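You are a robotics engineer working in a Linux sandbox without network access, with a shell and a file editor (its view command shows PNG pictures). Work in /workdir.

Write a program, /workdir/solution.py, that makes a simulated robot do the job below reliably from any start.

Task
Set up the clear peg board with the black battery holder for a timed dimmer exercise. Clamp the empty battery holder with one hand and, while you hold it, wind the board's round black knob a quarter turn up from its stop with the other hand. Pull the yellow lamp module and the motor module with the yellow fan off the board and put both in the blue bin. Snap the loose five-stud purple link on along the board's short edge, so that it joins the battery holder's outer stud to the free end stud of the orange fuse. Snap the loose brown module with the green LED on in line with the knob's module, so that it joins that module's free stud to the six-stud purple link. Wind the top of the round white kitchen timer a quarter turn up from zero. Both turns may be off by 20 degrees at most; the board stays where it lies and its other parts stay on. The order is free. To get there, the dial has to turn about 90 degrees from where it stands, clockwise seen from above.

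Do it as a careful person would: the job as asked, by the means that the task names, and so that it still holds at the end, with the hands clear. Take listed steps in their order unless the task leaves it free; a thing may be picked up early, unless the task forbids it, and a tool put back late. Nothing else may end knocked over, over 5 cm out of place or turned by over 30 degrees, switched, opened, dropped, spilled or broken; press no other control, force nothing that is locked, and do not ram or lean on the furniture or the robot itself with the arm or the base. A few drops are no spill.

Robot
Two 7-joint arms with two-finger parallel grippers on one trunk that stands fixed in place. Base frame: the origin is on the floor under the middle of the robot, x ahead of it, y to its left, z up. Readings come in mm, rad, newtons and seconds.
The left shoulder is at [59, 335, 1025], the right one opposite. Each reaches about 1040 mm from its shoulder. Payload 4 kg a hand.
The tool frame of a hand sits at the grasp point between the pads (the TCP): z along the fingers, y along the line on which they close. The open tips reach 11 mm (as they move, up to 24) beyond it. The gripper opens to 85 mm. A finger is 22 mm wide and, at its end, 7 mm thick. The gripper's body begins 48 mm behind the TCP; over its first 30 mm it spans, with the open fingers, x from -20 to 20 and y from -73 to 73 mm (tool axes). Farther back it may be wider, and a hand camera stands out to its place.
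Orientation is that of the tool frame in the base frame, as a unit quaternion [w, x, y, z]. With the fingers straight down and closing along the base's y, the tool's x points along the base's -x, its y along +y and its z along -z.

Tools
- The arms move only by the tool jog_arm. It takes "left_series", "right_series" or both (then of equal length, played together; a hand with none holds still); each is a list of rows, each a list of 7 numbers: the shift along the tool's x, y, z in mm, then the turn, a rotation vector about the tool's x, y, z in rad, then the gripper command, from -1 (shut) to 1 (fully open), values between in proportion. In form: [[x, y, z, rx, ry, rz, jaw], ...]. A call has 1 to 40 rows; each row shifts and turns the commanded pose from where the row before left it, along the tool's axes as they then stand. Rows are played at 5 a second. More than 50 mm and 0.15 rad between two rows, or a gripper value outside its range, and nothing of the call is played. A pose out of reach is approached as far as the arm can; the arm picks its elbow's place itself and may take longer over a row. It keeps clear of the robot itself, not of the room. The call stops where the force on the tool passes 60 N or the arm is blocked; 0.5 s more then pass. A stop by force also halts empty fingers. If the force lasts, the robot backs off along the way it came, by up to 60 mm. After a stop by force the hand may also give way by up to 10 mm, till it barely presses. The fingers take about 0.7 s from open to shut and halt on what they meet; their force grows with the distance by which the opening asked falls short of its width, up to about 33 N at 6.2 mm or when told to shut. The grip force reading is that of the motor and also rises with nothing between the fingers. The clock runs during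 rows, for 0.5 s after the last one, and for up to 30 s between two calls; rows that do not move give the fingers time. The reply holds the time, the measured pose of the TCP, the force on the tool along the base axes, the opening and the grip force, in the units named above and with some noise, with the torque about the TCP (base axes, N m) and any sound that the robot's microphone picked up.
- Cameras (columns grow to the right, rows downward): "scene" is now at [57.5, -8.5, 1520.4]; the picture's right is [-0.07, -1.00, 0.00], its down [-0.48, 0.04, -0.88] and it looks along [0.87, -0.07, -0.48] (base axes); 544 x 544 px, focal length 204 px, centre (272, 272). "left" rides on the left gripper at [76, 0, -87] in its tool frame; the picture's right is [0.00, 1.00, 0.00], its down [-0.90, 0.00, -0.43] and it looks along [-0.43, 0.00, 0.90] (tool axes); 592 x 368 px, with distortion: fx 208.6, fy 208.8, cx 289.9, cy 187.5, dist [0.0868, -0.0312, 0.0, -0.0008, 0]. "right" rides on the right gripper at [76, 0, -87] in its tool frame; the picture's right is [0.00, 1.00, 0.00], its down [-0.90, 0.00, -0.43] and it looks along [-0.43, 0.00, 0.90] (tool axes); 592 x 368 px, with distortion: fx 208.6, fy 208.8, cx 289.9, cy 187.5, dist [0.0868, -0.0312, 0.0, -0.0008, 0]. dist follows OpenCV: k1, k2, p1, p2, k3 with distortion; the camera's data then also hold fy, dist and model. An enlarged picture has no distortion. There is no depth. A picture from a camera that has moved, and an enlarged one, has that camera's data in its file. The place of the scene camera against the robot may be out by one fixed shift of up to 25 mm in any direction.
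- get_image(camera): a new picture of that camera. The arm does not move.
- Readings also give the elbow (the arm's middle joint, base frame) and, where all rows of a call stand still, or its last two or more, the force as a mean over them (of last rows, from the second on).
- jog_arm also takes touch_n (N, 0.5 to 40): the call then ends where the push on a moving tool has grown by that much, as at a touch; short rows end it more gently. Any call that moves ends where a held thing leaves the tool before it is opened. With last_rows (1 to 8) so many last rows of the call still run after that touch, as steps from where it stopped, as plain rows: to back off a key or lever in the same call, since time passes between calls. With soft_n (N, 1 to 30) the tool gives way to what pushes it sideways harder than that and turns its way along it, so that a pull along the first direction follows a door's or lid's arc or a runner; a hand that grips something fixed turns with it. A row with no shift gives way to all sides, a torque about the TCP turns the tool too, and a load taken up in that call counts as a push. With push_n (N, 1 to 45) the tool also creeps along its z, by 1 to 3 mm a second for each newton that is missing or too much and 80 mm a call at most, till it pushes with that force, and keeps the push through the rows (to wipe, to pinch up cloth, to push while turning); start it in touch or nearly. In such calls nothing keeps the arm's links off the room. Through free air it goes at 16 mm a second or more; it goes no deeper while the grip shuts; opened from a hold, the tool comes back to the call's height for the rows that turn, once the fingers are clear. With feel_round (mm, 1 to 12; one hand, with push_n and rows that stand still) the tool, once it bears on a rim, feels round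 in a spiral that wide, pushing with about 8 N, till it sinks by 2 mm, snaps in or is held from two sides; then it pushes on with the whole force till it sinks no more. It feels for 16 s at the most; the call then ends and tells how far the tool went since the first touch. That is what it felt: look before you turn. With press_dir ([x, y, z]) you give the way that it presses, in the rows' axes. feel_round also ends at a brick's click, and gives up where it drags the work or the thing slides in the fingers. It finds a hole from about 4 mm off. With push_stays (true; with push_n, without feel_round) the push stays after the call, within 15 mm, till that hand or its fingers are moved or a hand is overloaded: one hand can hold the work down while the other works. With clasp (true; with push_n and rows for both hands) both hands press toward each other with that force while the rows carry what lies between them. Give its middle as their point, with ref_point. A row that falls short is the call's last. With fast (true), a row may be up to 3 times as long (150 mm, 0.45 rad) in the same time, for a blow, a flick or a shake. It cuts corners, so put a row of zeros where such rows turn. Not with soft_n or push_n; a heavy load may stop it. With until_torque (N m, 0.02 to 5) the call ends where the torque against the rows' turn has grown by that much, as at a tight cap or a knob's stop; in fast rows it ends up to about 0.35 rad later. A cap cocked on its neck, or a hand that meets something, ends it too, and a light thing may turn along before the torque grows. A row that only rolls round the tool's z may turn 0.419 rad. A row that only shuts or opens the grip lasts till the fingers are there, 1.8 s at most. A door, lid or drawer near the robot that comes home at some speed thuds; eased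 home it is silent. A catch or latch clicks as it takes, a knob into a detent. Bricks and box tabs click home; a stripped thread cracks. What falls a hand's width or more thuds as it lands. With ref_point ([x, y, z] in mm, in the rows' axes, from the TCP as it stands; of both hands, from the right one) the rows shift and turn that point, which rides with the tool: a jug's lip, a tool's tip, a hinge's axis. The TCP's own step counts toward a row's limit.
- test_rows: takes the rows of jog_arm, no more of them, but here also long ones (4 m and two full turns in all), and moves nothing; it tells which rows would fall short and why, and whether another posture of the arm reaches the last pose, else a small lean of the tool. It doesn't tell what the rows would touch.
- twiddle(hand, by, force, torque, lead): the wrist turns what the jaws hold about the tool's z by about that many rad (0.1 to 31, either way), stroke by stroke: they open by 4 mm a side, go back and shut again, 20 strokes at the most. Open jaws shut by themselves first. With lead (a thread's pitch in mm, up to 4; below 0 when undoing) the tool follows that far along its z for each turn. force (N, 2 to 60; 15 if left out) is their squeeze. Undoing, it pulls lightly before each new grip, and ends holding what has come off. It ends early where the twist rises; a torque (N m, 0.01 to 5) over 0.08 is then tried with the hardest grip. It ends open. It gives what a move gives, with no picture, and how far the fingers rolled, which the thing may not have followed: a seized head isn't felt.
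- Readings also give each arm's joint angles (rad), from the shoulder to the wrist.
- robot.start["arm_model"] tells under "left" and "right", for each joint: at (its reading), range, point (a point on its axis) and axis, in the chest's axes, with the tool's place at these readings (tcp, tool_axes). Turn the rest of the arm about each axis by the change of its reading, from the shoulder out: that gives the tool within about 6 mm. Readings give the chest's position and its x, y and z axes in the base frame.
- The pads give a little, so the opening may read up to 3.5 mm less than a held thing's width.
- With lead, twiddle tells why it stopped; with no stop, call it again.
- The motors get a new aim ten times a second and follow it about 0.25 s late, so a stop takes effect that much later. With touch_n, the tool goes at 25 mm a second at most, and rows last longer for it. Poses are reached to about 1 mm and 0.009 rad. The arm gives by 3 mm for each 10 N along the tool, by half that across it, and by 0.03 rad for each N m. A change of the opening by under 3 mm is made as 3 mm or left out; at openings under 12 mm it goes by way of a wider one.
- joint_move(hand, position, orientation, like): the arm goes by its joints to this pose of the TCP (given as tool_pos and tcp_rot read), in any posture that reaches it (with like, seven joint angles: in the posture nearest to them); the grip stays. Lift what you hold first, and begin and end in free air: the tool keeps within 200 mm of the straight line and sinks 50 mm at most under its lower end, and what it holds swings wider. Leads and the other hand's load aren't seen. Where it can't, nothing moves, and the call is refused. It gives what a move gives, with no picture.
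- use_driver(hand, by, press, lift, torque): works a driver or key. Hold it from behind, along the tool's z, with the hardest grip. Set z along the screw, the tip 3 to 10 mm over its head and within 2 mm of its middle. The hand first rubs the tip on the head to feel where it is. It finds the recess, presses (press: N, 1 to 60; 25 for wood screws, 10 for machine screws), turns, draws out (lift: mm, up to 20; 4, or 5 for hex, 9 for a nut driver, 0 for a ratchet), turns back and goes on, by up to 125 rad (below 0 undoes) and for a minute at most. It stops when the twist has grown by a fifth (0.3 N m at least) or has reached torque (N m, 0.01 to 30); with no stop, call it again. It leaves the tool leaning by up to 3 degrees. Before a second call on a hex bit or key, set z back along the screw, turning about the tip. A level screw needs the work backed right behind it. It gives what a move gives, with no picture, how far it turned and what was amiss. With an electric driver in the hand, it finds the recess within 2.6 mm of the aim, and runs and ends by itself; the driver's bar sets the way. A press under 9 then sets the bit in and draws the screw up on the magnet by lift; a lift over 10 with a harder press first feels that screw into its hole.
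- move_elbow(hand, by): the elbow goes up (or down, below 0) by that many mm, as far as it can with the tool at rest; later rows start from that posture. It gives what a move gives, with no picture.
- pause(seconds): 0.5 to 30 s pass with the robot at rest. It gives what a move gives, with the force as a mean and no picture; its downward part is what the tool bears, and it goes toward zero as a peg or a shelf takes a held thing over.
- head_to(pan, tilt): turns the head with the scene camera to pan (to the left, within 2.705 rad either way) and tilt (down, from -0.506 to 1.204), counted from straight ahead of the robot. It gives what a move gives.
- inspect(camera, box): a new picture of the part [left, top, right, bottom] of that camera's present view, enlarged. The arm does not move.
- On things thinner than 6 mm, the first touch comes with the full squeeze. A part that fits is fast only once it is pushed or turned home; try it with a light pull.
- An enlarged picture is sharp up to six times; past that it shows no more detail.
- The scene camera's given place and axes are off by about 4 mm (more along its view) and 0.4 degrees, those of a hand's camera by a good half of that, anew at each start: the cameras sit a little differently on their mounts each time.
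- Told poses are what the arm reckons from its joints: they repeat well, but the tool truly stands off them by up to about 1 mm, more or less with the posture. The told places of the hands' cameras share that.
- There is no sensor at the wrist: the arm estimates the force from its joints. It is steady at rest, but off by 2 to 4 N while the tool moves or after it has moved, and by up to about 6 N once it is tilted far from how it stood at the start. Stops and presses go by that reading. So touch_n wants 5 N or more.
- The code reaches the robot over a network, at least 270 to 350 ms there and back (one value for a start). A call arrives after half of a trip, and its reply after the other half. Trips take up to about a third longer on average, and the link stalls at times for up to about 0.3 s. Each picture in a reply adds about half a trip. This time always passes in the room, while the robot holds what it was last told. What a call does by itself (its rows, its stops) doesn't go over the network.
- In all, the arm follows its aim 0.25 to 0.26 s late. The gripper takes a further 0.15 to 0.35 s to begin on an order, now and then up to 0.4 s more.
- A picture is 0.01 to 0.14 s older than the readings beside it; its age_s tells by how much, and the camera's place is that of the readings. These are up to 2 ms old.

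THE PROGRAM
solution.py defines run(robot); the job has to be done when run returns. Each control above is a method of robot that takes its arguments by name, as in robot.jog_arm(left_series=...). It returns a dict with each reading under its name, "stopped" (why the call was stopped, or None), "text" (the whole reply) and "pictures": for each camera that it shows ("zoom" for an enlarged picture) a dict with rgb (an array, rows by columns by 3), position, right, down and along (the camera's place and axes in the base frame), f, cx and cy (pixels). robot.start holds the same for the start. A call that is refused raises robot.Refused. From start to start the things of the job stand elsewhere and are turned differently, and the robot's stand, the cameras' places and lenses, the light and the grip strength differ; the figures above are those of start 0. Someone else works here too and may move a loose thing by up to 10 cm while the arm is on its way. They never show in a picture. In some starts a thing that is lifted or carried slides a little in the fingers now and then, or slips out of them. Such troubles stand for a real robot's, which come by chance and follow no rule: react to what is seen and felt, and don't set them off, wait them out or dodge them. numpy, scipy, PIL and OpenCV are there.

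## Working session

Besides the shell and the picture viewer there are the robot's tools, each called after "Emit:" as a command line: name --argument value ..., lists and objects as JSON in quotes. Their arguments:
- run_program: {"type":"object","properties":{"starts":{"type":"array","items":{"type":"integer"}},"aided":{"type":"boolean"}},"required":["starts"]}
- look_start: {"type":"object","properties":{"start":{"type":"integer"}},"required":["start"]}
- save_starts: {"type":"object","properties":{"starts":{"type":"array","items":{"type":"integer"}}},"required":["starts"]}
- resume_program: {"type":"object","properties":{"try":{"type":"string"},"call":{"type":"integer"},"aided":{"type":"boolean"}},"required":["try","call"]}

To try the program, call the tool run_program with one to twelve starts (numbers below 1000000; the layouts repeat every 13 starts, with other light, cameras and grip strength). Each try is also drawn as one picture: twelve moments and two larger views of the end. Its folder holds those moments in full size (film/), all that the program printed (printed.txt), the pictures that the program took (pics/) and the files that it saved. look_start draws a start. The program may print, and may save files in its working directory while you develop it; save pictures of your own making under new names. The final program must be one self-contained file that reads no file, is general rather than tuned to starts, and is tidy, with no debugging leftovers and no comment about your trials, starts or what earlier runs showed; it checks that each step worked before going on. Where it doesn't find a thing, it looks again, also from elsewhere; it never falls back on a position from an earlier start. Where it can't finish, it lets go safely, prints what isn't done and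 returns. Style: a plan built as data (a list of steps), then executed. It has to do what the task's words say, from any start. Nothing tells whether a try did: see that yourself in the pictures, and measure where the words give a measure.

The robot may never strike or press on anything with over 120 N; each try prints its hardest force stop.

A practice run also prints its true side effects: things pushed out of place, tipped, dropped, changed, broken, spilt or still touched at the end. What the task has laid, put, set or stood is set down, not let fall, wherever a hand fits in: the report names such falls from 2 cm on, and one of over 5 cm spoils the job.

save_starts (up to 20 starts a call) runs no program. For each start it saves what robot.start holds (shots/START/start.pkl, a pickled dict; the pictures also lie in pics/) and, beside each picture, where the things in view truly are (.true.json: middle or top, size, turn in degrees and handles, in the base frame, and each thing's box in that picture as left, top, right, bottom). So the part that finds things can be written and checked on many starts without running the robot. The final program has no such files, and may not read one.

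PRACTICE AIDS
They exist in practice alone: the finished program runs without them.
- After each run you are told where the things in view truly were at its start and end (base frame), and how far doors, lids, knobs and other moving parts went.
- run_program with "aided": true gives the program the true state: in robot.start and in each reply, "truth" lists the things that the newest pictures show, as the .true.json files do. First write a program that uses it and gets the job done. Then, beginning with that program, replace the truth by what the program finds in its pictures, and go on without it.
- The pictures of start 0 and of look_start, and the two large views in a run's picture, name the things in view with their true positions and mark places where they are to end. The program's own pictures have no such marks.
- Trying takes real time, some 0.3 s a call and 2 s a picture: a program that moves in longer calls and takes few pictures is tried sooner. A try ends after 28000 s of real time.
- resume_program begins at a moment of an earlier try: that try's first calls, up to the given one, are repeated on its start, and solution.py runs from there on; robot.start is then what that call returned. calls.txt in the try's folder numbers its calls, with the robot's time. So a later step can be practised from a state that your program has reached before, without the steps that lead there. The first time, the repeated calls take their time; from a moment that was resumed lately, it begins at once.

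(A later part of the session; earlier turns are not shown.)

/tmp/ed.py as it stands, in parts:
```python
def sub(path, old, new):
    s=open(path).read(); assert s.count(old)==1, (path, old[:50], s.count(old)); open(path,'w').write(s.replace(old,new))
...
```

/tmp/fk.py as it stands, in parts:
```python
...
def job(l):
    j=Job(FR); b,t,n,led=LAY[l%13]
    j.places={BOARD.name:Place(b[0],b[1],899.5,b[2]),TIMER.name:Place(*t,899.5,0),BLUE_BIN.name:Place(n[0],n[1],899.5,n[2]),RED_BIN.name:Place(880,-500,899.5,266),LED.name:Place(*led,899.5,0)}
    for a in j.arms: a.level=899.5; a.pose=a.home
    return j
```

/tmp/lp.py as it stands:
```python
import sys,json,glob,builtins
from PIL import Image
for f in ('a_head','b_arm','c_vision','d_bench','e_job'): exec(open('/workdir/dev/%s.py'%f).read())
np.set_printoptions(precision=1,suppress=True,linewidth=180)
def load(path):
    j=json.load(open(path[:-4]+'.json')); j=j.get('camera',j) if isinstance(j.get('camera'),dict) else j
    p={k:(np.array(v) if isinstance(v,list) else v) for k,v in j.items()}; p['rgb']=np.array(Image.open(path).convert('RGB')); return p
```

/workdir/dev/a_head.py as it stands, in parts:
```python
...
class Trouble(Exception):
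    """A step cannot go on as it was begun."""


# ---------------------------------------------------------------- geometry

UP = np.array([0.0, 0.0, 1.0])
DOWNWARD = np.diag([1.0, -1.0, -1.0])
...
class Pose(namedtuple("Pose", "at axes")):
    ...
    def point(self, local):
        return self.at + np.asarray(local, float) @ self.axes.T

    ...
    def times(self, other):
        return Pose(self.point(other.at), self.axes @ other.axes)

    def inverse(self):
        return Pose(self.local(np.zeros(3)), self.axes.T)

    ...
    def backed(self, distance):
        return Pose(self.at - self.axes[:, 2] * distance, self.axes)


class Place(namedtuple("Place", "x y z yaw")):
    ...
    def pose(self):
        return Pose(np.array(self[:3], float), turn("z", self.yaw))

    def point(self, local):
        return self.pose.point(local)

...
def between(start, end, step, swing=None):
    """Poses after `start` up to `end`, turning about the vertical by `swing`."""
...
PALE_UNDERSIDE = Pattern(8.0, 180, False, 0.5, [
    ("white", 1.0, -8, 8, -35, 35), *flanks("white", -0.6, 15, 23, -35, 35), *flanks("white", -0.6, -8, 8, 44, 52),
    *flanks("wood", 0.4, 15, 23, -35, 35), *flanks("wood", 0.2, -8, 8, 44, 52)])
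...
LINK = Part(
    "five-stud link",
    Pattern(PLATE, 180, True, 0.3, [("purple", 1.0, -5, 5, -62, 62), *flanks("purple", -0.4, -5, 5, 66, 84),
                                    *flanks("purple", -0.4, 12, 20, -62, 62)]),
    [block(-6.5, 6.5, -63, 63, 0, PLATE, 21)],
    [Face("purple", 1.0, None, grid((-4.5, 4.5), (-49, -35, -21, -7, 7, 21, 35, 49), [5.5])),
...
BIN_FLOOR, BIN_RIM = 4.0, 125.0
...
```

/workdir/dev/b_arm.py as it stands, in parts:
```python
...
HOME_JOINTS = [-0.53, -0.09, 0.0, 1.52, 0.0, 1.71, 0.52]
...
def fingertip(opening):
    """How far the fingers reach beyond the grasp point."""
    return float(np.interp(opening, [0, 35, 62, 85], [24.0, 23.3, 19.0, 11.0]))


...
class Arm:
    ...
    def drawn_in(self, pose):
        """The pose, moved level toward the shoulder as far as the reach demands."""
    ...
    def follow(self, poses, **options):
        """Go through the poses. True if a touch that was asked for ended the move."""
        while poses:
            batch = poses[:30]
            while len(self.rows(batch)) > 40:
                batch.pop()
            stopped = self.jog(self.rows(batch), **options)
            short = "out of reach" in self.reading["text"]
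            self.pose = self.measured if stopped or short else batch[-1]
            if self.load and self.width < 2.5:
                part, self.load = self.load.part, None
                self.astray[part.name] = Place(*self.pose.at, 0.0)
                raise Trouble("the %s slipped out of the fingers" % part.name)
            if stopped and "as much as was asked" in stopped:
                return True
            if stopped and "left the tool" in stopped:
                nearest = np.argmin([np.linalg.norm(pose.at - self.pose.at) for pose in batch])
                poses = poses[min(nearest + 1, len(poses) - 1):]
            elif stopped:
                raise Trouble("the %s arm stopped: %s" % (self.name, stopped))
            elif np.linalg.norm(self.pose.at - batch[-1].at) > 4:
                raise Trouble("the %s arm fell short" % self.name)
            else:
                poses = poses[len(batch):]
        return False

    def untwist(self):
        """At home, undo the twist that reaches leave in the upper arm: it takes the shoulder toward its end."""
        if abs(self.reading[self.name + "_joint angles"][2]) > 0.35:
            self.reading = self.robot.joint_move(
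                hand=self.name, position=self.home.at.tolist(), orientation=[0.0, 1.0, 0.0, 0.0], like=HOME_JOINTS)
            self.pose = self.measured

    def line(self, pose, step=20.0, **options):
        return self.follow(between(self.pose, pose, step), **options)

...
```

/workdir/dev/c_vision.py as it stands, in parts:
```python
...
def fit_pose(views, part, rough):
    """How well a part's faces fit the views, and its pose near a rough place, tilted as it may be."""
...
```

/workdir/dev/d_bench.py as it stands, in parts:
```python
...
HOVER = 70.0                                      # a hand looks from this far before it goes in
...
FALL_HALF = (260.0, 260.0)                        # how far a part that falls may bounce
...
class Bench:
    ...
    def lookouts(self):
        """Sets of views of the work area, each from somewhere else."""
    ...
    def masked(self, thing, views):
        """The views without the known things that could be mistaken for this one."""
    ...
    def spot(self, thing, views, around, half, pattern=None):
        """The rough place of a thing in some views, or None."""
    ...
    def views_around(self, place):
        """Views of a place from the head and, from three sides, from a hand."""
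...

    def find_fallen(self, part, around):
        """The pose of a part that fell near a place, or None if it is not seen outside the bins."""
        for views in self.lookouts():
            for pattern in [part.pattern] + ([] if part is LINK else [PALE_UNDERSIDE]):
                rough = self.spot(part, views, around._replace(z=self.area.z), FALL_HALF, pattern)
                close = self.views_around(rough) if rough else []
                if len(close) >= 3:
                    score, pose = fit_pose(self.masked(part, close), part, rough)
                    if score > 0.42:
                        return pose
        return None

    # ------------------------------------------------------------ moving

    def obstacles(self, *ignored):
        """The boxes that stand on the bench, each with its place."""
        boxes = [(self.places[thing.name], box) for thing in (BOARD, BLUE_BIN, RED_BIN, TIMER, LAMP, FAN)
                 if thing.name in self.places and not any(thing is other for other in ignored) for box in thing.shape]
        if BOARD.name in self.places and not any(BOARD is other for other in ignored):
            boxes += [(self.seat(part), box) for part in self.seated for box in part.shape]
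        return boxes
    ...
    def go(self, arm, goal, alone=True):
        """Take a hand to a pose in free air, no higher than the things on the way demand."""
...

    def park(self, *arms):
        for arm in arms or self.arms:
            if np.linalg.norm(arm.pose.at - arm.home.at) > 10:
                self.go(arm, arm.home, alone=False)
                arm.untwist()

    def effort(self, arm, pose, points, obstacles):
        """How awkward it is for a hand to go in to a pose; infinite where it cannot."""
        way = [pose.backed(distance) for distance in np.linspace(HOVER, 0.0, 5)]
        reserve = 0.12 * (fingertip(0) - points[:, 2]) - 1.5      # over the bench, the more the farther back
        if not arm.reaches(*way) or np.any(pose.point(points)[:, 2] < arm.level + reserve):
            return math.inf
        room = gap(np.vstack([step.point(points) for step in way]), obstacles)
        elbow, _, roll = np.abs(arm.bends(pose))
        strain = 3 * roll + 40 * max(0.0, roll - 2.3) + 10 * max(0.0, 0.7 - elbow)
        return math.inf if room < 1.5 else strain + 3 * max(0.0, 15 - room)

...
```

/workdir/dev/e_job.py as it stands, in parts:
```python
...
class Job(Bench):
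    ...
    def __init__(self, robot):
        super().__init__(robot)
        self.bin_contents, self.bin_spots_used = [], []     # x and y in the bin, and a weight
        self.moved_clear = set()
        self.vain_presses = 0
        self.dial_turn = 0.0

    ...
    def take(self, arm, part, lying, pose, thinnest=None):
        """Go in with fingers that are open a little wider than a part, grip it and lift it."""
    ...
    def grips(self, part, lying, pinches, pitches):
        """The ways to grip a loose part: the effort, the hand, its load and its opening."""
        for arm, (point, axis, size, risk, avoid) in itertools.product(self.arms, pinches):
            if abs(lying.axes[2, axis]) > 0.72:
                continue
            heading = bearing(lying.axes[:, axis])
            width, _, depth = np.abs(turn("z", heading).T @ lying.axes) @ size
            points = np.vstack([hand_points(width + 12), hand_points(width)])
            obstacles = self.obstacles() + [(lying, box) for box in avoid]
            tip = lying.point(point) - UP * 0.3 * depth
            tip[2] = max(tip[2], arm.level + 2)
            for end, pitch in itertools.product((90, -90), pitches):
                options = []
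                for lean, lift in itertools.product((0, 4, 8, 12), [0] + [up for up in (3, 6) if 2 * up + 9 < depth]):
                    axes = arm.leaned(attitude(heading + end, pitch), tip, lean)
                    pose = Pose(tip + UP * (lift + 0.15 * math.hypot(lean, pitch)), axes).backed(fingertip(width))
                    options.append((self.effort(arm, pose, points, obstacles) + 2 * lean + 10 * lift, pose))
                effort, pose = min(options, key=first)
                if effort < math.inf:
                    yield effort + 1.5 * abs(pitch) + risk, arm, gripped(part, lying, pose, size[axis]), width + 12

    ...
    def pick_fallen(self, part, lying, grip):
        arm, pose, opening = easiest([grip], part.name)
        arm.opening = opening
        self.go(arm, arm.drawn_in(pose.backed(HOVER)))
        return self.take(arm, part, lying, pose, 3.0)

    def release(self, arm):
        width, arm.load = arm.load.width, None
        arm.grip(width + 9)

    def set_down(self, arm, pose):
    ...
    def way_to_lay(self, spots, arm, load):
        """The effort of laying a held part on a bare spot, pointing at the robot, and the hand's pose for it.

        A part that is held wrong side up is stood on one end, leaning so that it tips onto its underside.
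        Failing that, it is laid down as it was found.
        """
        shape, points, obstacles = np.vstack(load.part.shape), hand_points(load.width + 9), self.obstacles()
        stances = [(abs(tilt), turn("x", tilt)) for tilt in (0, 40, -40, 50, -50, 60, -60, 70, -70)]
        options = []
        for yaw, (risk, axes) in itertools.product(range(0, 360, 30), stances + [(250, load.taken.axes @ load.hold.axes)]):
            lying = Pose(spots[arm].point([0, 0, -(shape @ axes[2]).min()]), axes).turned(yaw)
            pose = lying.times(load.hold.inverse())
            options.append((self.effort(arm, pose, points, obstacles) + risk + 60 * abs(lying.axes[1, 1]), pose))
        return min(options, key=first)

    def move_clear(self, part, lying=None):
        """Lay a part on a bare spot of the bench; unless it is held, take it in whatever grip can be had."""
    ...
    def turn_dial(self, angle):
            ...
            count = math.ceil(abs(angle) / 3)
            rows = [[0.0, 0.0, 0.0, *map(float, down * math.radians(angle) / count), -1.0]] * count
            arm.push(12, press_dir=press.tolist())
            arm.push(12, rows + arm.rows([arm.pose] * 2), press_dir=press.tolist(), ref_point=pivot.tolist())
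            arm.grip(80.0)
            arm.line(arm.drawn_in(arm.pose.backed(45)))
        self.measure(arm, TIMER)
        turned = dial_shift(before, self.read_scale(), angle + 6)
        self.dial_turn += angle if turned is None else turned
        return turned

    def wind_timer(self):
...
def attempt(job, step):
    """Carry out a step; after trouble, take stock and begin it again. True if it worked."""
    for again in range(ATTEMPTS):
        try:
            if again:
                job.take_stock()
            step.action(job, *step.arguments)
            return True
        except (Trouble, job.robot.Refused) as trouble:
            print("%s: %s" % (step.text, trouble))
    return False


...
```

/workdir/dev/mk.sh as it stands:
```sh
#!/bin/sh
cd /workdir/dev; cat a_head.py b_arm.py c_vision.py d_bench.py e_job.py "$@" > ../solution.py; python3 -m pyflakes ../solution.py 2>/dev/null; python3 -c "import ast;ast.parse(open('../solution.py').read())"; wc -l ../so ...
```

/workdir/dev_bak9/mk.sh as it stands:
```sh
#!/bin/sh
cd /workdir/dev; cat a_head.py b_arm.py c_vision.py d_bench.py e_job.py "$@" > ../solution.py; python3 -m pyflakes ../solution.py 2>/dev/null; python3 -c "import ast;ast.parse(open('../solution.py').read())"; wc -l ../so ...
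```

```bash
cd /workdir; ls runs | grep 071 | head -20; grep -n "PRINT" runs/071_start4006/log.txt | head -20; n=$(grep -n "meet the robot" runs/071_start4006/log.txt | head -1 | cut -d: -f1); sed -n "$((n-12)),$((n+22))p" runs/071_start4006/log.txt | cut -c1-260
```

```text
071_start4004
071_start4005
071_start4006
071_start4007
071_start4008
071_start4009
071_start4010
071_start4011
071_start4012
071_start4013
071_start4015
071_start4016
53: 62 146.9 PRINT put the lamp module in the blue bin: the lamp module slipped out of the fingers
106:116 291.2 PRINT put the fan module in the blue bin: the fan module slipped out of the fingers
210:226 543.9 PRINT snap on the LED module: the LED module slipped out of the fingers
224:259 613.0 PRINT snap on the LED module: the left arm fell short
226:260 619.0 PRINT snap on the LED module: the left arm fell short
228:261 620.5 PRINT snap on the LED module: the left arm fell short
230:262 621.8 PRINT snap on the LED module: the left arm fell short
233:263 623.1 PRINT take the hands clear: the left arm fell short
235:264 624.5 PRINT take the hands clear: the left arm fell short
237:265 625.8 PRINT take the hands clear: the left arm fell short
239:266 627.1 PRINT take the hands clear: the left arm fell short
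241:267 628.4 PRINT take the hands clear: the left arm fell short
245:268 633.0 PRINT wind the timer: the left arm fell short
247:269 634.3 PRINT wind the timer: the left arm fell short
249:270 635.6 PRINT wind the timer: the left arm fell short
251:271 636.9 PRINT wind the timer: the left arm fell short
253:272 638.2 PRINT wind the timer: the left arm fell short
256:273 639.6 PRINT take the hands clear: the left arm fell short
258:274 640.9 PRINT take the hands clear: the left arm fell short
260:275 642.2 PRINT take the hands clear: the left arm fell short
227 548.6   jog r n=19  p=[ 300.2 -469.8 1180.6] F=[-1.3  1.2  1.4] w=0.0 g=25 q7=0.51 sw=0.05  
233 548.6 SURVEY {'peg board': array([ 529.5,   -3.5,  899.4, -168. ]), 'blue bin': array([ 864.5, -119.5,  899.3,   71.5]), 'kitchen timer': array([ 567.5, -220.5,  899.3,    0. ])}
241 563.3   jog r n=14  p=[ 536.4 -248.9 1064.6] F=[-1.3  1.1  0.8] w=84.8 g=0 q7=-1.05 sw=-0.03  
243 568.0   jog r n=17  p=[ 471.1 -210.2 1070.8] F=[ 0.7 -0.3  0.6] w=84.8 g=0 q7=-0.02 sw=0.05  
245 572.8   jog r n=17  p=[ 505.7 -144.  1066.6] F=[0.7 0.6 0.9] w=84.8 g=0 q7=0.96 sw=0.25  
246 572.8 FIT_POSE (4, 0.68, array([ 511.3, -198.7,  899.3,   19.5]), array([ 510.1, -200.9,  910.9]), 152, -158, ([513.0, -199.0, 905.0], -157.0, 166))
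247 581.5   jog r n=18  p=[ 299.5 -469.8 1180.3] F=[0.2 2.5 0. ] w=84.8 g=0 q7=0.51 sw=0.05  
254 598.9   jog l n=25  p=[ 475.2 -123.   981.3] F=[ 1.6 -1.   1.5] w=36.8 g=0 q7=-2.31 sw=0.18  
255 602.8   jog l n=15 {'touch_n': 8.0} p=[ 495.8 -162.1  926.6] F=[3.3 0.9 1.6] w=36.8 g=0 q7=-2.32 sw=0.19  
256 604.4   jog l n=2  p=[ 495.8 -161.9  926.7] F=[3.2 0.9 1.6] w=22.8 g=34 q7=-2.32 sw=0.19  
257 606.4   jog l n=6  p=[ 496.3 -161.6  951. ] F=[ 1.  -0.7  0.7] w=22.8 g=34 q7=-2.34 sw=0.17  
258 608.2   jog l n=5  p=[ 475.  -122.7  982.1] F=[ 2.4 -0.1  1. ] w=22.8 g=35 q7=-2.33 sw=0.18  
259 613.0   jog l n=28  p=[ 406.2 -151.8  986.8] F=[ 2.1 -1.7 -0.3] w=22.8 g=35 q7=-2.85 sw=-0.48  ["left hand out of reach, approached as far as the arm can: row 16 (row 16: the arm would meet the robot's body; short by 5.0 mm and 0.087 rad)"]
259 613.0 PRINT snap on the LED module: the left arm fell short
260 619.0   jog l n=30  p=[ 356.6  138.3 1076.8] F=[ 2.3 -1.8  0.2] w=22.8 g=34 q7=-3.06 sw=-1.12  ["left hand out of reach, approached as far as the arm can: row 25 (row 25: the arm would meet the robot's body; short by 14.0 mm and 0.105 rad)"]
260 619.0 PRINT snap on the LED module: the left arm fell short
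261 620.5   jog l n=28  p=[ 356.6  138.1 1076.7] F=[ 2.6 -2.   0.6] w=22.8 g=34 q7=-3.06 sw=-1.12  ["left hand out of reach, approached as far as the arm can: row 2 (row 2: the arm would meet the robot's body; short by 14.0 mm and 0.105 rad)"]
261 620.5 PRINT snap on the LED module: the left arm fell short
262 621.8   jog l n=28  p=[ 356.6  138.1 1076.7] F=[ 2.3 -2.2  0.5] w=22.8 g=35 q7=-3.06 sw=-1.12  ["left hand out of reach, approached as far as the arm can: row 2 (row 2: the arm would meet the robot's body; short by 14.0 mm and 0.105 rad)"]
262 621.8 PRINT snap on the LED module: the left arm fell short
262 621.8 == take the hands clear 
263 623.1   jog l n=30  p=[ 356.6  138.1 1076.7] F=[ 2.4 -2.2  0.4] w=22.8 g=35 q7=-3.06 sw=-1.12  ["left hand out of reach, approached as far as the arm can: row 2 (row 2: the arm would meet the robot's body; short by 7.0 mm and 0.122 rad)"]
263 623.1 PRINT take the hands clear: the left arm fell short
264 624.5   jog l n=28  p=[ 356.6  138.1 1076.7] F=[ 2.6 -2.   0.4] w=22.8 g=35 q7=-3.06 sw=-1.12  ["left hand out of reach, approached as far as the arm can: row 2 (row 2: the arm would meet the robot's body; short by 14.0 mm and 0.105 rad)"]
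264 624.5 PRINT take the hands clear: the left arm fell short
265 625.8   jog l n=28  p=[ 356.6  138.1 1076.7] F=[ 2.6 -2.2  0.3] w=22.8 g=35 q7=-3.06 sw=-1.12  ["left hand out of reach, approached as far as the arm can: row 2 (row 2: the arm would meet the robot's body; short by 14.0 mm and 0.105 rad)"]
265 625.8 PRINT take the hands clear: the left arm fell short
266 627.1   jog l n=28  p=[ 356.6  138.1 1076.7] F=[ 2.3 -2.2  0.5] w=22.8 g=35 q7=-3.06 sw=-1.12  ["left hand out of reach, approached as far as the arm can: row 2 (row 2: the arm would meet the robot's body; short by 14.0 mm and 0.105 rad)"]
266 627.1 PRINT take the hands clear: the left arm fell short
267 628.4   jog l n=28  p=[ 356.6  138.1 1076.7] F=[ 2.4 -2.2  0.5] w=22.8 g=35 q7=-3.06 sw=-1.12  ["left hand out of reach, approached as far as the arm can: row 2 (row 2: the arm would meet the robot's body; short by 14.0 mm and 0.105 rad)"]
267 628.4 PRINT take the hands clear: the left arm fell short
267 628.4 == see that all parts are fast 
267 628.4 == wind the timer 
268 633.0   jog l n=28  p=[ 356.6  138.1 1076.7] F=[ 2.4 -1.9  0.4] w=22.8 g=35 q7=-3.06 sw=-1.12  ["left hand out of reach, approached as far as the arm can: row 2 (row 2: the arm would meet the robot's body; short by 14.0 mm and 0.105 rad)"]
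268 633.0 PRINT wind the timer: the left arm fell short
```

```bash
cd /workdir; grep -h "joi l" runs/07*/log.txt | head -5 | cut -c1-200;  grep -h "joi r" runs/07*/log.txt | head -5 | cut -c1-200; grep -h "p=\[ *300\.[0-9] *4[67]" runs/071_start4006/log.txt | head -3 | cut -c1-200; cat /tmp/ed.py; cat /tmp/fk.py | head -60
```

```text
  2   8.6   joi l n=0  p=[ 300.2  469.7 1179.9] F=[ 0.3 -1.4  0. ] w=85.0 g=0 q7=0.53 sw=0.02  
 96 251.2   joi l n=0  p=[ 300.2  469.8 1180. ] F=[1.1 0.3 0.4] w=21.4 g=0 q7=0.52 sw=0.03  
  2  10.3   joi l n=0  p=[ 299.8  470.  1180. ] F=[ 0.5  1.3 -0.1] w=85.2 g=0 q7=0.52 sw=0.03  
 67 169.2   joi l n=0  p=[ 299.8  470.1 1179.8] F=[ 0.5  1.7 -1.8] w=31.2 g=0 q7=0.52 sw=0.03  
149 393.9   joi l n=0  p=[ 299.4  469.7 1179.8] F=[ 0.5  0.8 -0.4] w=54.4 g=0 q7=0.53 sw=0.03  
  4  17.0   joi r n=0  p=[ 300.1 -469.9 1179.9] F=[-0.1  3.1  2.4] w=85.0 g=0 q7=0.53 sw=0.03  
113 266.4   joi r n=0  p=[ 300.  -470.2 1180.4] F=[1.6 1.2 0.6] w=0.0 g=29 q7=0.51 sw=0.04  
167 411.5   joi r n=0  p=[ 300.4 -469.4 1179.8] F=[1.6 1.  1.4] w=32.0 g=0 q7=0.52 sw=0.03  
  3  14.8   joi r n=0  p=[ 300.  -469.7 1179.7] F=[ 0.1 -0.3 -2.6] w=85.1 g=0 q7=0.53 sw=0.03  
  4  18.8   joi r n=0  p=[ 299.6 -469.8 1179.7] F=[ 1.2  0.8 -1.3] w=85.2 g=0 q7=0.53 sw=0.03  
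 83 206.7   jog l n=20  p=[ 300.9  470.7 1180. ] F=[1.8 0.3 0. ] w=84.8 g=0 q7=0.51 sw=0.06  
215 523.7   jog l n=20  p=[ 300.4  469.9 1180.4] F=[ 2.4 -0.9  1.3] w=0.0 g=27 q7=0.49 sw=0.07  
def sub(path, old, new):
    s=open(path).read(); assert s.count(old)==1, (path, old[:50], s.count(old)); open(path,'w').write(s.replace(old,new))
def between(path, a, b, new):
    s=open(path).read(); i=s.index(a); j=s.index(b,i); open(path,'w').write(s[:i]+new+s[j:])
exec(open('/tmp/lp.py').read()); import pickle,time
class FR:
    start=pickle.load(open(sorted(glob.glob('/workdir/shots/*/start.pkl'))[0],'rb'))
LAY={0:((639,70,-90),(775,-258),(911,25,-141),(539,-150)),1:((620,102,-90),(748,-242),(907,59,-150),(520,-118)),2:((530,-5,-168),(573,-218),(864,-118,72),(478,-200)),3:((457,83,102),(685,-288),(860,-49,-66),(504,-200)),4:((467,28,-43),(747,-395),(870,-93,-160),(531,-250)),5:((472,143,78),(856,-119),(817,171,70),(513,-200)),6:((657,20,-90),(851,-308),(894,-32,-169),(557,-200)),7:((459,54,178),(599,-367),(781,-115,176),(402,-150)),8:((520,177,-93),(644,-70),(911,1,-67),(520,-92)),9:((532,153,-90),(613,-91),(829,-56,31),(520,-100)),10:((490,151,159),(815,4),(797,186,-4),(470,-57)),11:((541,70,-90),(764,-139),(766,292,6),(441,-150)),12:((556,20,-90),(712,-218),(904,152,-39),(456,-200))}
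def job(l):
    j=Job(FR); b,t,n,led=LAY[l%13]
    j.places={BOARD.name:Place(b[0],b[1],899.5,b[2]),TIMER.name:Place(*t,899.5,0),BLUE_BIN.name:Place(n[0],n[1],899.5,n[2]),RED_BIN.name:Place(880,-500,899.5,266),LED.name:Place(*led,899.5,0)}
    for a in j.arms: a.level=899.5; a.pose=a.home
    return j
```

```bash
cd /workdir; grep -h "DIAL_SHIFT" runs/06[0-9]*/log.txt runs/07*/log.txt | wc -l;  grep -l "DIAL_SHIFT (None" runs/06[0-9]*/log.txt runs/07*/log.txt | head; grep -h "DIAL_SHIFT" runs/07*/log.txt | head -12
cp -r dev dev_bak10
cat > /tmp/e9.py <<'EOF'
import sys; sys.path.insert(0,'/tmp')
from ed import *
import os; os.chdir('/workdir/dev')
sub('a_head.py','''    """A step cannot go on as it was begun."""
''','''    """A step cannot go on as it was begun."""


class OutOfReach(Trouble):
    """An arm cannot go on in its present posture."""
''')
sub('b_arm.py','raise Trouble("the %s arm fell short" % self.name)','raise OutOfReach("the %s arm fell short" % self.name)')
between('b_arm.py','    def untwist(self):','    def line(self','''    def untwist(self):
        """Go home by the joints, into the usual posture."""
        self.reading = self.robot.joint_move(
            hand=self.name, position=self.home.at.tolist(), orientation=[0.0, 1.0, 0.0, 0.0], like=HOME_JOINTS)
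        self.pose = self.measured

''')
between('d_bench.py','    def park(self','    def effort(','''    def park(self, *arms):
        """Take the hands home, and undo the twist that reaches leave in the upper arm."""
        for arm in arms or self.arms:
            if np.linalg.norm(arm.pose.at - arm.home.at) > 10:
                try:
                    self.go(arm, arm.home, alone=False)
                except OutOfReach:
                    if arm.pose.at[2] < arm.level + BIN_RIM:
                        raise
                if np.linalg.norm(arm.pose.at - arm.home.at) > 10 or abs(arm.reading[arm.name + "_joint angles"][2]) > 0.35:
                    arm.untwist()

''')
between('d_bench.py','    def find_fallen(','    # ------------------------------------------------------------ moving','''    def find_fallen(self, part, around):
        """The pose of a part that fell near a place, or None if it is not seen outside the bins.

        The longer the search finds nothing better, the weaker a fit may be.
        """
        best = 0.0, None
        for looks, views in enumerate(self.lookouts()):
            for pattern in [part.pattern] + ([] if part is LINK else [PALE_UNDERSIDE]):
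                rough = self.spot(part, views, around._replace(z=self.area.z), FALL_HALF, pattern)
                close = self.views_around(rough) if rough else []
                if len(close) >= 3:
                    best = max(best, fit_pose(self.masked(part, close), part, rough), key=first)
                if best[0] > max(0.3, 0.42 - 0.03 * looks):
                    return best[1]
        return None

''')
sub('e_job.py','''        self.moved_clear = set()
''','''        self.moved_clear, self.vain_grips = set(), []
''')
sub('e_job.py','''                    options.append((self.effort(arm, pose, points, obstacles) + 2 * lean + 10 * lift, pose))
''','''                    tried = sum(np.abs(pose.point(points) - vain.point(points)).max() < 15 for vain in self.vain_grips)
                    options.append((self.effort(arm, pose, points, obstacles) + 2 * lean + 10 * lift + 200 * tried, pose))
''')
sub('e_job.py','''        self.go(arm, arm.drawn_in(pose.backed(HOVER)))
        return self.take(arm, part, lying, pose, 3.0)
''','''        self.go(arm, arm.drawn_in(pose.backed(HOVER)))
        try:
            return self.take(arm, part, lying, pose, 3.0)
        except Trouble:
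            self.vain_grips.append(pose)
            raise
''')
sub('e_job.py','''            pose = lying.times(load.hold.inverse())
            options.append((self.effort(arm, pose, points, obstacles) + risk + 60 * abs(lying.axes[1, 1]), pose))
''','''            pose = lying.times(load.hold.inverse())
            above = lying.point(load.part.shape[0])[:, 2].max() - pose.point([0, 0, fingertip(load.width)])[2]
            risk += 10 * max(0.0, above - 25) + 60 * abs(lying.axes[1, 1])      # a long end would tip onto the hand
            options.append((self.effort(arm, pose, points, obstacles) + risk, pose))
''')
sub('e_job.py','except (Trouble, job.robot.Refused) as trouble:','except (Trouble, job.robot.Refused, ValueError, cv2.error) as trouble:')
EOF
python3 /tmp/e9.py; cd dev; ./mk.sh; cat /tmp/q53.py
```

```text
84
523 1081.5 DIAL_SHIFT (32.0, 32.3)
536 1105.8 DIAL_SHIFT (31.5, 62.8)
549 1130.1 DIAL_SHIFT (30.5, 92.8)
656 1554.2 DIAL_SHIFT (31.5, 31.0)
669 1577.5 DIAL_SHIFT (32.0, 61.2)
682 1601.0 DIAL_SHIFT (30.5, 91.7)
354 807.6 DIAL_SHIFT (32.5, 31.8)
367 831.9 DIAL_SHIFT (31.5, 62.3)
383 859.5 DIAL_SHIFT (31.5, 91.9)
280 645.9 DIAL_SHIFT (31.5, 32.0)
293 669.1 DIAL_SHIFT (31.0, 63.1)
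306 692.5 DIAL_SHIFT (32.0, 94.3)
1828 ../solution.py
exec(open('/tmp/fk.py').read())
def P(at,*turns):
    R=np.eye(3)
    for a,b in turns: R=R@turn(a,b)
    return Pose(np.array(at,float),R)
cases=[(2005,FAN,P([379.8,218,899.8],('z',-77))),(2007,FAN,P([497.8,232.8,912.3],('z',-100))),(2007,FAN,P([505.1,222.2,912],('z',-87))),(2004,FAN,P([434.2,-28.3,913.3],('z',13))),
 (2008,FAN,P([814,-65,911],('z',16),('y',-77))),(2002,FAN,P([642.2,95.9,917.1],('z',-83),('y',-84))),(2004,LAMP,P([727.8,-138.5,912.4],('z',-11),('y',-104))),(2008,LAMP,P([753.7,35.9,903.5],('z',-53),('y',9))),
 (0,LINK,P([639-98-8,70,899.5],('z',0))),(0,LED,P([639-98-12,70,899.5],('z',0)))]
for l,part,lying in cases:
    j=job(l); j.seated=[FAN] if part is LAMP else []; t=time.time()
    def gently(arm,load):
        c=j.way_into_bin(arm,load)[0]; return [c if c<GENTLE else math.inf]
    spots={a:Place(560,y,899.5,0) for a,y in zip(j.arms,(400,-300))}
    for name,then in (('bin',gently),('lay',partial(j.way_to_lay,spots))):
        if name=='bin' and part.pattern is not YELLOW_SPOT: continue
        g=j.easiest_grip(part,lying,then)
        print(l,part.name,name,round(min(g[0],999)),g[1:] and (g[1].name,lying.local(g[2].point([0,0,fingertip(g[3]-12)])),round(math.degrees(math.acos(-g[2].axes[2,2]))),round(g[3])),'%.1fs'%(time.time()-t))
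        if g[0]<999: break
```

```bash
cd /workdir/dev; python3 - <<'EOF'
import sys; sys.path.insert(0,'/tmp')
from ed import *
sub('e_job.py','''        self.dial_turn += angle if turned is None else turned
        return turned
''','''        self.dial_turn += angle if turned is None else turned
''')
EOF
./mk.sh; timeout 500 python3 /tmp/q53.py; ./mk.sh z_debug.py
```

```text
1827 ../solution.py
2005 fan module bin 220 ('left', array([ 0.,  0., 32.]), 20, 74) 23.5s
2007 fan module bin 171 ('right', array([ -0. , -27. ,   7.7]), 38, 35) 6.2s
2007 fan module bin 139 ('left', array([ -0. , -27. ,   7.7]), 38, 35) 5.3s
2004 fan module bin 134 ('right', array([-0. , 27. ,  7.7]), 38, 35) 7.2s
2008 fan module bin 999 () 9.9s
2008 fan module lay 248 ('right', array([-11.4,   0. ,  32.4]), 38, 74) 12.1s
2002 fan module bin 178 ('left', array([  1.6, -34. ,   5.2]), 38, 24) 19.0s
2004 lamp module bin 75 ('right', array([-3.1, -0. , 19.8]), 24, 28) 6.6s
2008 lamp module bin 999 () 8.3s
2008 lamp module lay 63 ('right', array([ 0.7, -0. , 14.8]), 20, 31) 9.7s
0 five-stud link lay 275 ('left', array([  0., -28.,  13.]), 45, 25) 1.7s
0 LED module lay 267 ('left', array([  0. , -28. ,  12.8]), 43, 35) 1.6s
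1899 ../solution.py
```

Emit:
run_program --starts '[5000,5001,5002,5003,5004,5005,5006,5007,5008,5009,5010,5011]'

```text
start 5000: the program ran to its end; ended at 578 s after 249 calls; force stops 0; side effects: lamp module was let fall 3 cm into its place; picture: runs/072_start5000/film.png
truly, at the start (base frame, mm): battery holder middle [573.0, 273.0, 915.0], turned -93.0 degrees; dimmer knob middle [462.0, 138.0, 924.0], turned to 0.0 degrees (shut 0.0, open 270.0); lamp module middle [521.0, 191.0, 928.0], turned -93.0 degrees; spares bin middle [911.0, 1.0, 962.0], turned -67.0 degrees; fan motor middle [515.0, 79.0, 929.0], turned -93.0 degrees; practice board middle [520.0, 177.0, 904.0], turned -93.0 degrees; dial middle [644.0, -70.0, 948.0], turned to 0.0 degrees (shut 0.0, open 355.0); fan middle [515.0, 79.0, 950.0], turned to -0.0 degrees (shut 0.0, open 360.0); green led module middle [520.0, -92.0, 906.0], turned 0.0 degrees; fan key middle [459.0, 82.0, 920.0], slid to -0.0 (shut 0.0, open 3.0); push key module middle [459.0, 82.0, 911.0], turned -93.0 degrees; medium link middle [433.0, 111.0, 917.0], turned -93.0 degrees; medium link middle [438.0, 223.0, 917.0], turned -93.0 degrees; kitchen timer middle [644.0, -70.0, 917.0], turned 66.0 degrees; dimmer module middle [462.0, 138.0, 911.0], turned -93.0 degrees; fuse module middle [441.0, 279.0, 910.0], turned -93.0 degrees
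truly, at the end (base frame, mm): battery holder middle [572.0, 273.0, 915.0], turned -93.0 degrees; dimmer knob middle [461.0, 138.0, 924.0], turned to 83.6 degrees (shut 0.0, open 270.0); lamp module middle [849.0, -35.0, 920.0], turned -173.0 degrees; spares bin middle [910.0, 2.0, 962.0], turned -68.0 degrees; fan motor middle [892.0, 14.0, 918.0], turned -170.0 degrees; practice board middle [519.0, 177.0, 904.0], turned -93.0 degrees; dial middle [645.0, -70.0, 948.0], turned to 89.5 degrees (shut 0.0, open 355.0); fuse module middle [440.0, 279.0, 910.0], turned -93.0 degrees; magnifying glass middle [498.0, 630.0, 909.0], turned -80.0 degrees; five-stud link middle [497.0, 304.0, 917.0], turned 87.0 degrees; medium link middle [437.0, 223.0, 917.0], turned -93.0 degrees; battery middle [570.0, -334.0, 911.0], turned -4.0 degrees; lamp switch module middle [464.0, 194.0, 910.0], turned -93.0 degrees; microfibre cloth middle [554.0, -666.0, 903.0], its own corners [[383.0, -502.0, 903.0], [392.0, -826.0, 904.0], [715.0, -823.0, 903.0], [706.0, -500.0, 905.0]], 100% lying open; battery middle [586.0, -296.0, 911.0], turned 2.0 degrees; battery tray middle [578.0, -277.0, 910.0], turned 0.0 degrees
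truly, parts that move: dimmer knob turns from 0 (shut) to 270 (open) degrees: 0 at the start, 0 to 83.6 on the way, 83.6 at the end; dial turns from 0 (shut) to 355 (open) degrees: 0 at the start, 0 to 90.8 on the way, 89.5 at the end; fan turns from 0 (shut) to 360 (open) degrees: -0 at the start, -28.6 to -0 on the way, -28.6 at the end; fan key slides from 0 (shut) to 3 (open) mm: -0 at the start, -0 to -0 on the way, -0 at the end; lamp switch slides from 0 (shut) to 6 (open) mm: 0 at the start, 0 to 0 on the way, 0 at the end; back bay spring slides from 0 (shut) to 3 (open) mm: -0 at the start, -0 to -0 on the way, -0 at the end; front bay spring slides from 0 (shut) to 3 (open) mm: -0 at the start, -0 to -0 on the way, -0 at the end; left side bench drawer slides from 0 (shut) to 415 (open) mm: 0 at the start, 0 to 0 on the way, 0 at the end
145 the lamp module slipped out of the fingers
578 All steps are done.
sounds P@142 P@292 P@367 S@406 S@449 S@495

start 5001: the program ran to its end; ended at 481 s after 211 calls; force stops 0; side effects: none; picture: runs/072_start5001/film.png
truly, at the start (base frame, mm): battery holder middle [580.0, 251.0, 915.0], turned -90.0 degrees; dimmer knob middle [476.0, 111.0, 924.0], turned to 0.0 degrees (shut 0.0, open 270.0); lamp module middle [532.0, 167.0, 928.0], turned -90.0 degrees; spares bin middle [829.0, -56.0, 962.0], turned 31.0 degrees; fan motor middle [533.0, 55.0, 929.0], turned -90.0 degrees; practice board middle [532.0, 153.0, 904.0], turned -90.0 degrees; dial middle [613.0, -91.0, 948.0], turned to 0.0 degrees (shut 0.0, open 355.0); medium link middle [448.0, 195.0, 917.0], turned -90.0 degrees; fan middle [533.0, 55.0, 950.0], turned to -0.0 degrees (shut 0.0, open 360.0); fuse module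 middle [447.0, 251.0, 910.0], turned -90.0 degrees; fan key middle [477.0, 55.0, 920.0], slid to -0.0 (shut 0.0, open 3.0); medium link middle [448.0, 83.0, 917.0], turned -90.0 degrees; push key module middle [477.0, 55.0, 911.0], turned -90.0 degrees; green led module middle [520.0, -100.0, 906.0], turned 0.0 degrees; lamp switch module middle [476.0, 167.0, 910.0], turned -90.0 degrees; dimmer module middle [476.0, 111.0, 911.0], turned -90.0 degrees
truly, at the end (base frame, mm): battery holder middle [582.0, 250.0, 915.0], turned -90.0 degrees; dimmer knob middle [477.0, 110.0, 924.0], turned to 96.1 degrees (shut 0.0, open 270.0); lamp module middle [843.0, -28.0, 920.0], turned 110.0 degrees; spares bin middle [829.0, -56.0, 962.0], turned 31.0 degrees; fan motor middle [859.0, -75.0, 921.0], turned 78.0 degrees; practice board middle [533.0, 152.0, 904.0], turned -90.0 degrees; dial middle [614.0, -90.0, 948.0], turned to 90.6 degrees (shut 0.0, open 355.0); magnifying glass middle [498.0, 630.0, 909.0], turned -80.0 degrees; fuse module middle [449.0, 250.0, 910.0], turned -90.0 degrees; five-stud link middle [505.0, 278.0, 917.0], turned 90.0 degrees; battery middle [570.0, -342.0, 911.0], turned -4.0 degrees; medium link middle [449.0, 194.0, 917.0], turned -90.0 degrees; microfibre cloth middle [554.0, -666.0, 903.0], its own corners [[383.0, -502.0, 903.0], [392.0, -826.0, 904.0], [715.0, -823.0, 903.0], [706.0, -500.0, 905.0]], 100% lying open; battery middle [586.0, -304.0, 911.0], turned 2.0 degrees; battery tray middle [578.0, -285.0, 910.0], turned 0.0 degrees; battery middle [585.0, -266.0, 911.0], turned 2.0 degrees
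truly, parts that move: dimmer knob turns from 0 (shut) to 270 (open) degrees: 0 at the start, 0 to 96.1 on the way, 96.1 at the end; dial turns from 0 (shut) to 355 (open) degrees: 0 at the start, 0 to 91.8 on the way, 90.6 at the end; fan turns from 0 (shut) to 360 (open) degrees: -0 at the start, -3.5 to 0.3 on the way, -3.5 at the end; fan key slides from 0 (shut) to 3 (open) mm: -0 at the start, -0 to -0 on the way, -0 at the end; lamp switch slides from 0 (shut) to 6 (open) mm: 0 at the start, 0 to 0 on the way, -0 at the end; back bay spring slides from 0 (shut) to 3 (open) mm: -0 at the start, -0 to -0 on the way, -0 at the end; front bay spring slides from 0 (shut) to 3 (open) mm: -0 at the start, -0 to -0 on the way, -0 at the end; left side bench drawer slides from 0 (shut) to 415 (open) mm: 0 at the start, 0 to 0 on the way, 0 at the end
481 All steps are done.
sounds P@136 P@201 S@342 S@395

start 5002: the program ran to its end; ended at 508 s after 236 calls; force stops 0; side effects: none; picture: runs/072_start5002/film.png
truly, at the start (base frame, mm): battery holder middle [564.0, 70.0, 915.0], turned 159.0 degrees; dimmer knob middle [471.0, 218.0, 924.0], turned to 0.0 degrees (shut 0.0, open 270.0); lamp module middle [503.0, 146.0, 928.0], turned 159.0 degrees; spares bin middle [797.0, 186.0, 962.0], turned -4.0 degrees; fan motor middle [399.0, 187.0, 929.0], turned 159.0 degrees; practice board middle [490.0, 151.0, 904.0], turned 159.0 degrees; dial middle [815.0, 4.0, 948.0], turned to 0.0 degrees (shut 0.0, open 355.0); fan middle [399.0, 187.0, 950.0], turned to -0.0 degrees (shut 0.0, open 360.0); fan key middle [419.0, 239.0, 920.0], slid to -0.0 (shut 0.0, open 3.0); push key module middle [419.0, 239.0, 911.0], turned 159.0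 degrees; medium link middle [455.0, 255.0, 917.0], turned 159.0 degrees; green led module middle [470.0, -57.0, 906.0], turned 0.0 degrees; dimmer module middle [471.0, 218.0, 911.0], turned 159.0 degrees; battery middle [526.0, -185.0, 911.0], turned 0.0 degrees; six-stud link middle [454.0, 135.0, 910.0], turned 159.0 degrees; lamp switch module middle [523.0, 198.0, 910.0], turned 159.0 degrees
truly, at the end (base frame, mm): battery holder middle [566.0, 69.0, 915.0], turned 159.0 degrees; dimmer knob middle [474.0, 218.0, 924.0], turned to 92.5 degrees (shut 0.0, open 270.0); lamp module middle [818.0, 178.0, 920.0], turned -90.0 degrees; spares bin middle [797.0, 186.0, 962.0], turned -4.0 degrees; fan motor middle [818.0, 124.0, 921.0], turned -110.0 degrees; practice board middle [493.0, 150.0, 904.0], turned 159.0 degrees; dial middle [814.0, 3.0, 948.0], turned to 90.2 degrees (shut 0.0, open 355.0); magnifying glass middle [448.0, 630.0, 909.0], turned -80.0 degrees; fan key middle [422.0, 238.0, 920.0], slid to -0.0 (shut 0.0, open 3.0); medium link middle [458.0, 254.0, 917.0], turned 159.0 degrees; push key module middle [422.0, 238.0, 911.0], turned 159.0 degrees; battery middle [520.0, -299.0, 911.0], turned -4.0 degrees; microfibre cloth middle [504.0, -666.0, 903.0], its own corners [[333.0, -502.0, 903.0], [342.0, -826.0, 904.0], [665.0, -823.0, 903.0], [656.0, -500.0, 905.0]], 100% lying open; dimmer module middle [474.0, 218.0, 911.0], turned 159.0 degrees; battery middle [536.0, -261.0, 911.0], turned 2.0 degrees; battery tray middle [528.0, -242.0, 910.0], turned 0.0 degrees
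truly, parts that move: dimmer knob turns from 0 (shut) to 270 (open) degrees: 0 at the start, 0 to 92.5 on the way, 92.5 at the end; dial turns from 0 (shut) to 355 (open) degrees: 0 at the start, 0 to 91.6 on the way, 90.2 at the end; fan turns from 0 (shut) to 360 (open) degrees: -0 at the start, -0 to -0 on the way, 0 at the end; fan key slides from 0 (shut) to 3 (open) mm: -0 at the start, -0 to -0 on the way, -0 at the end; lamp switch slides from 0 (shut) to 6 (open) mm: 0 at the start, 0 to 0 on the way, 0 at the end; front bay spring slides from 0 (shut) to 3 (open) mm: -0 at the start, -0 to -0 on the way, -0 at the end; back bay spring slides from 0 (shut) to 3 (open) mm: -0 at the start, -0 to -0 on the way, -0 at the end; left side bench drawer slides from 0 (shut) to 415 (open) mm: 0 at the start, 0 to 0 on the way, 0 at the end
508 All steps are done.
sounds P@131 P@193 P@264 S@323 S@367 S@431

start 5003: the program ran to its end; ended at 472 s after 217 calls; force stops 0; side effects: none; picture: runs/072_start5003/film.png
truly, at the start (base frame, mm): battery holder middle [590.0, 168.0, 915.0], turned -90.0 degrees; dimmer knob middle [485.0, 28.0, 924.0], turned to 0.0 degrees (shut 0.0, open 270.0); lamp module middle [541.0, 84.0, 928.0], turned -90.0 degrees; spares bin middle [766.0, 292.0, 962.0], turned 6.0 degrees; fan motor middle [541.0, -28.0, 929.0], turned -90.0 degrees; practice board middle [541.0, 70.0, 904.0], turned -90.0 degrees; dial middle [764.0, -139.0, 948.0], turned to 0.0 degrees (shut 0.0, open 355.0); medium link middle [457.0, 112.0, 917.0], turned -90.0 degrees; fuse module middle [457.0, 168.0, 910.0], turned -90.0 degrees; green led module middle [441.0, -150.0, 906.0], turned 0.0 degrees; lamp switch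 module middle [485.0, 84.0, 910.0], turned -90.0 degrees; fan middle [541.0, -28.0, 950.0], turned to -0.0 degrees (shut 0.0, open 360.0); fan key middle [485.0, -28.0, 920.0], slid to -0.0 (shut 0.0, open 3.0); medium link middle [457.0, 0.0, 917.0], turned -90.0 degrees; push key module middle [485.0, -28.0, 911.0], turned -90.0 degrees; dimmer module middle [485.0, 28.0, 911.0], turned -90.0 degrees
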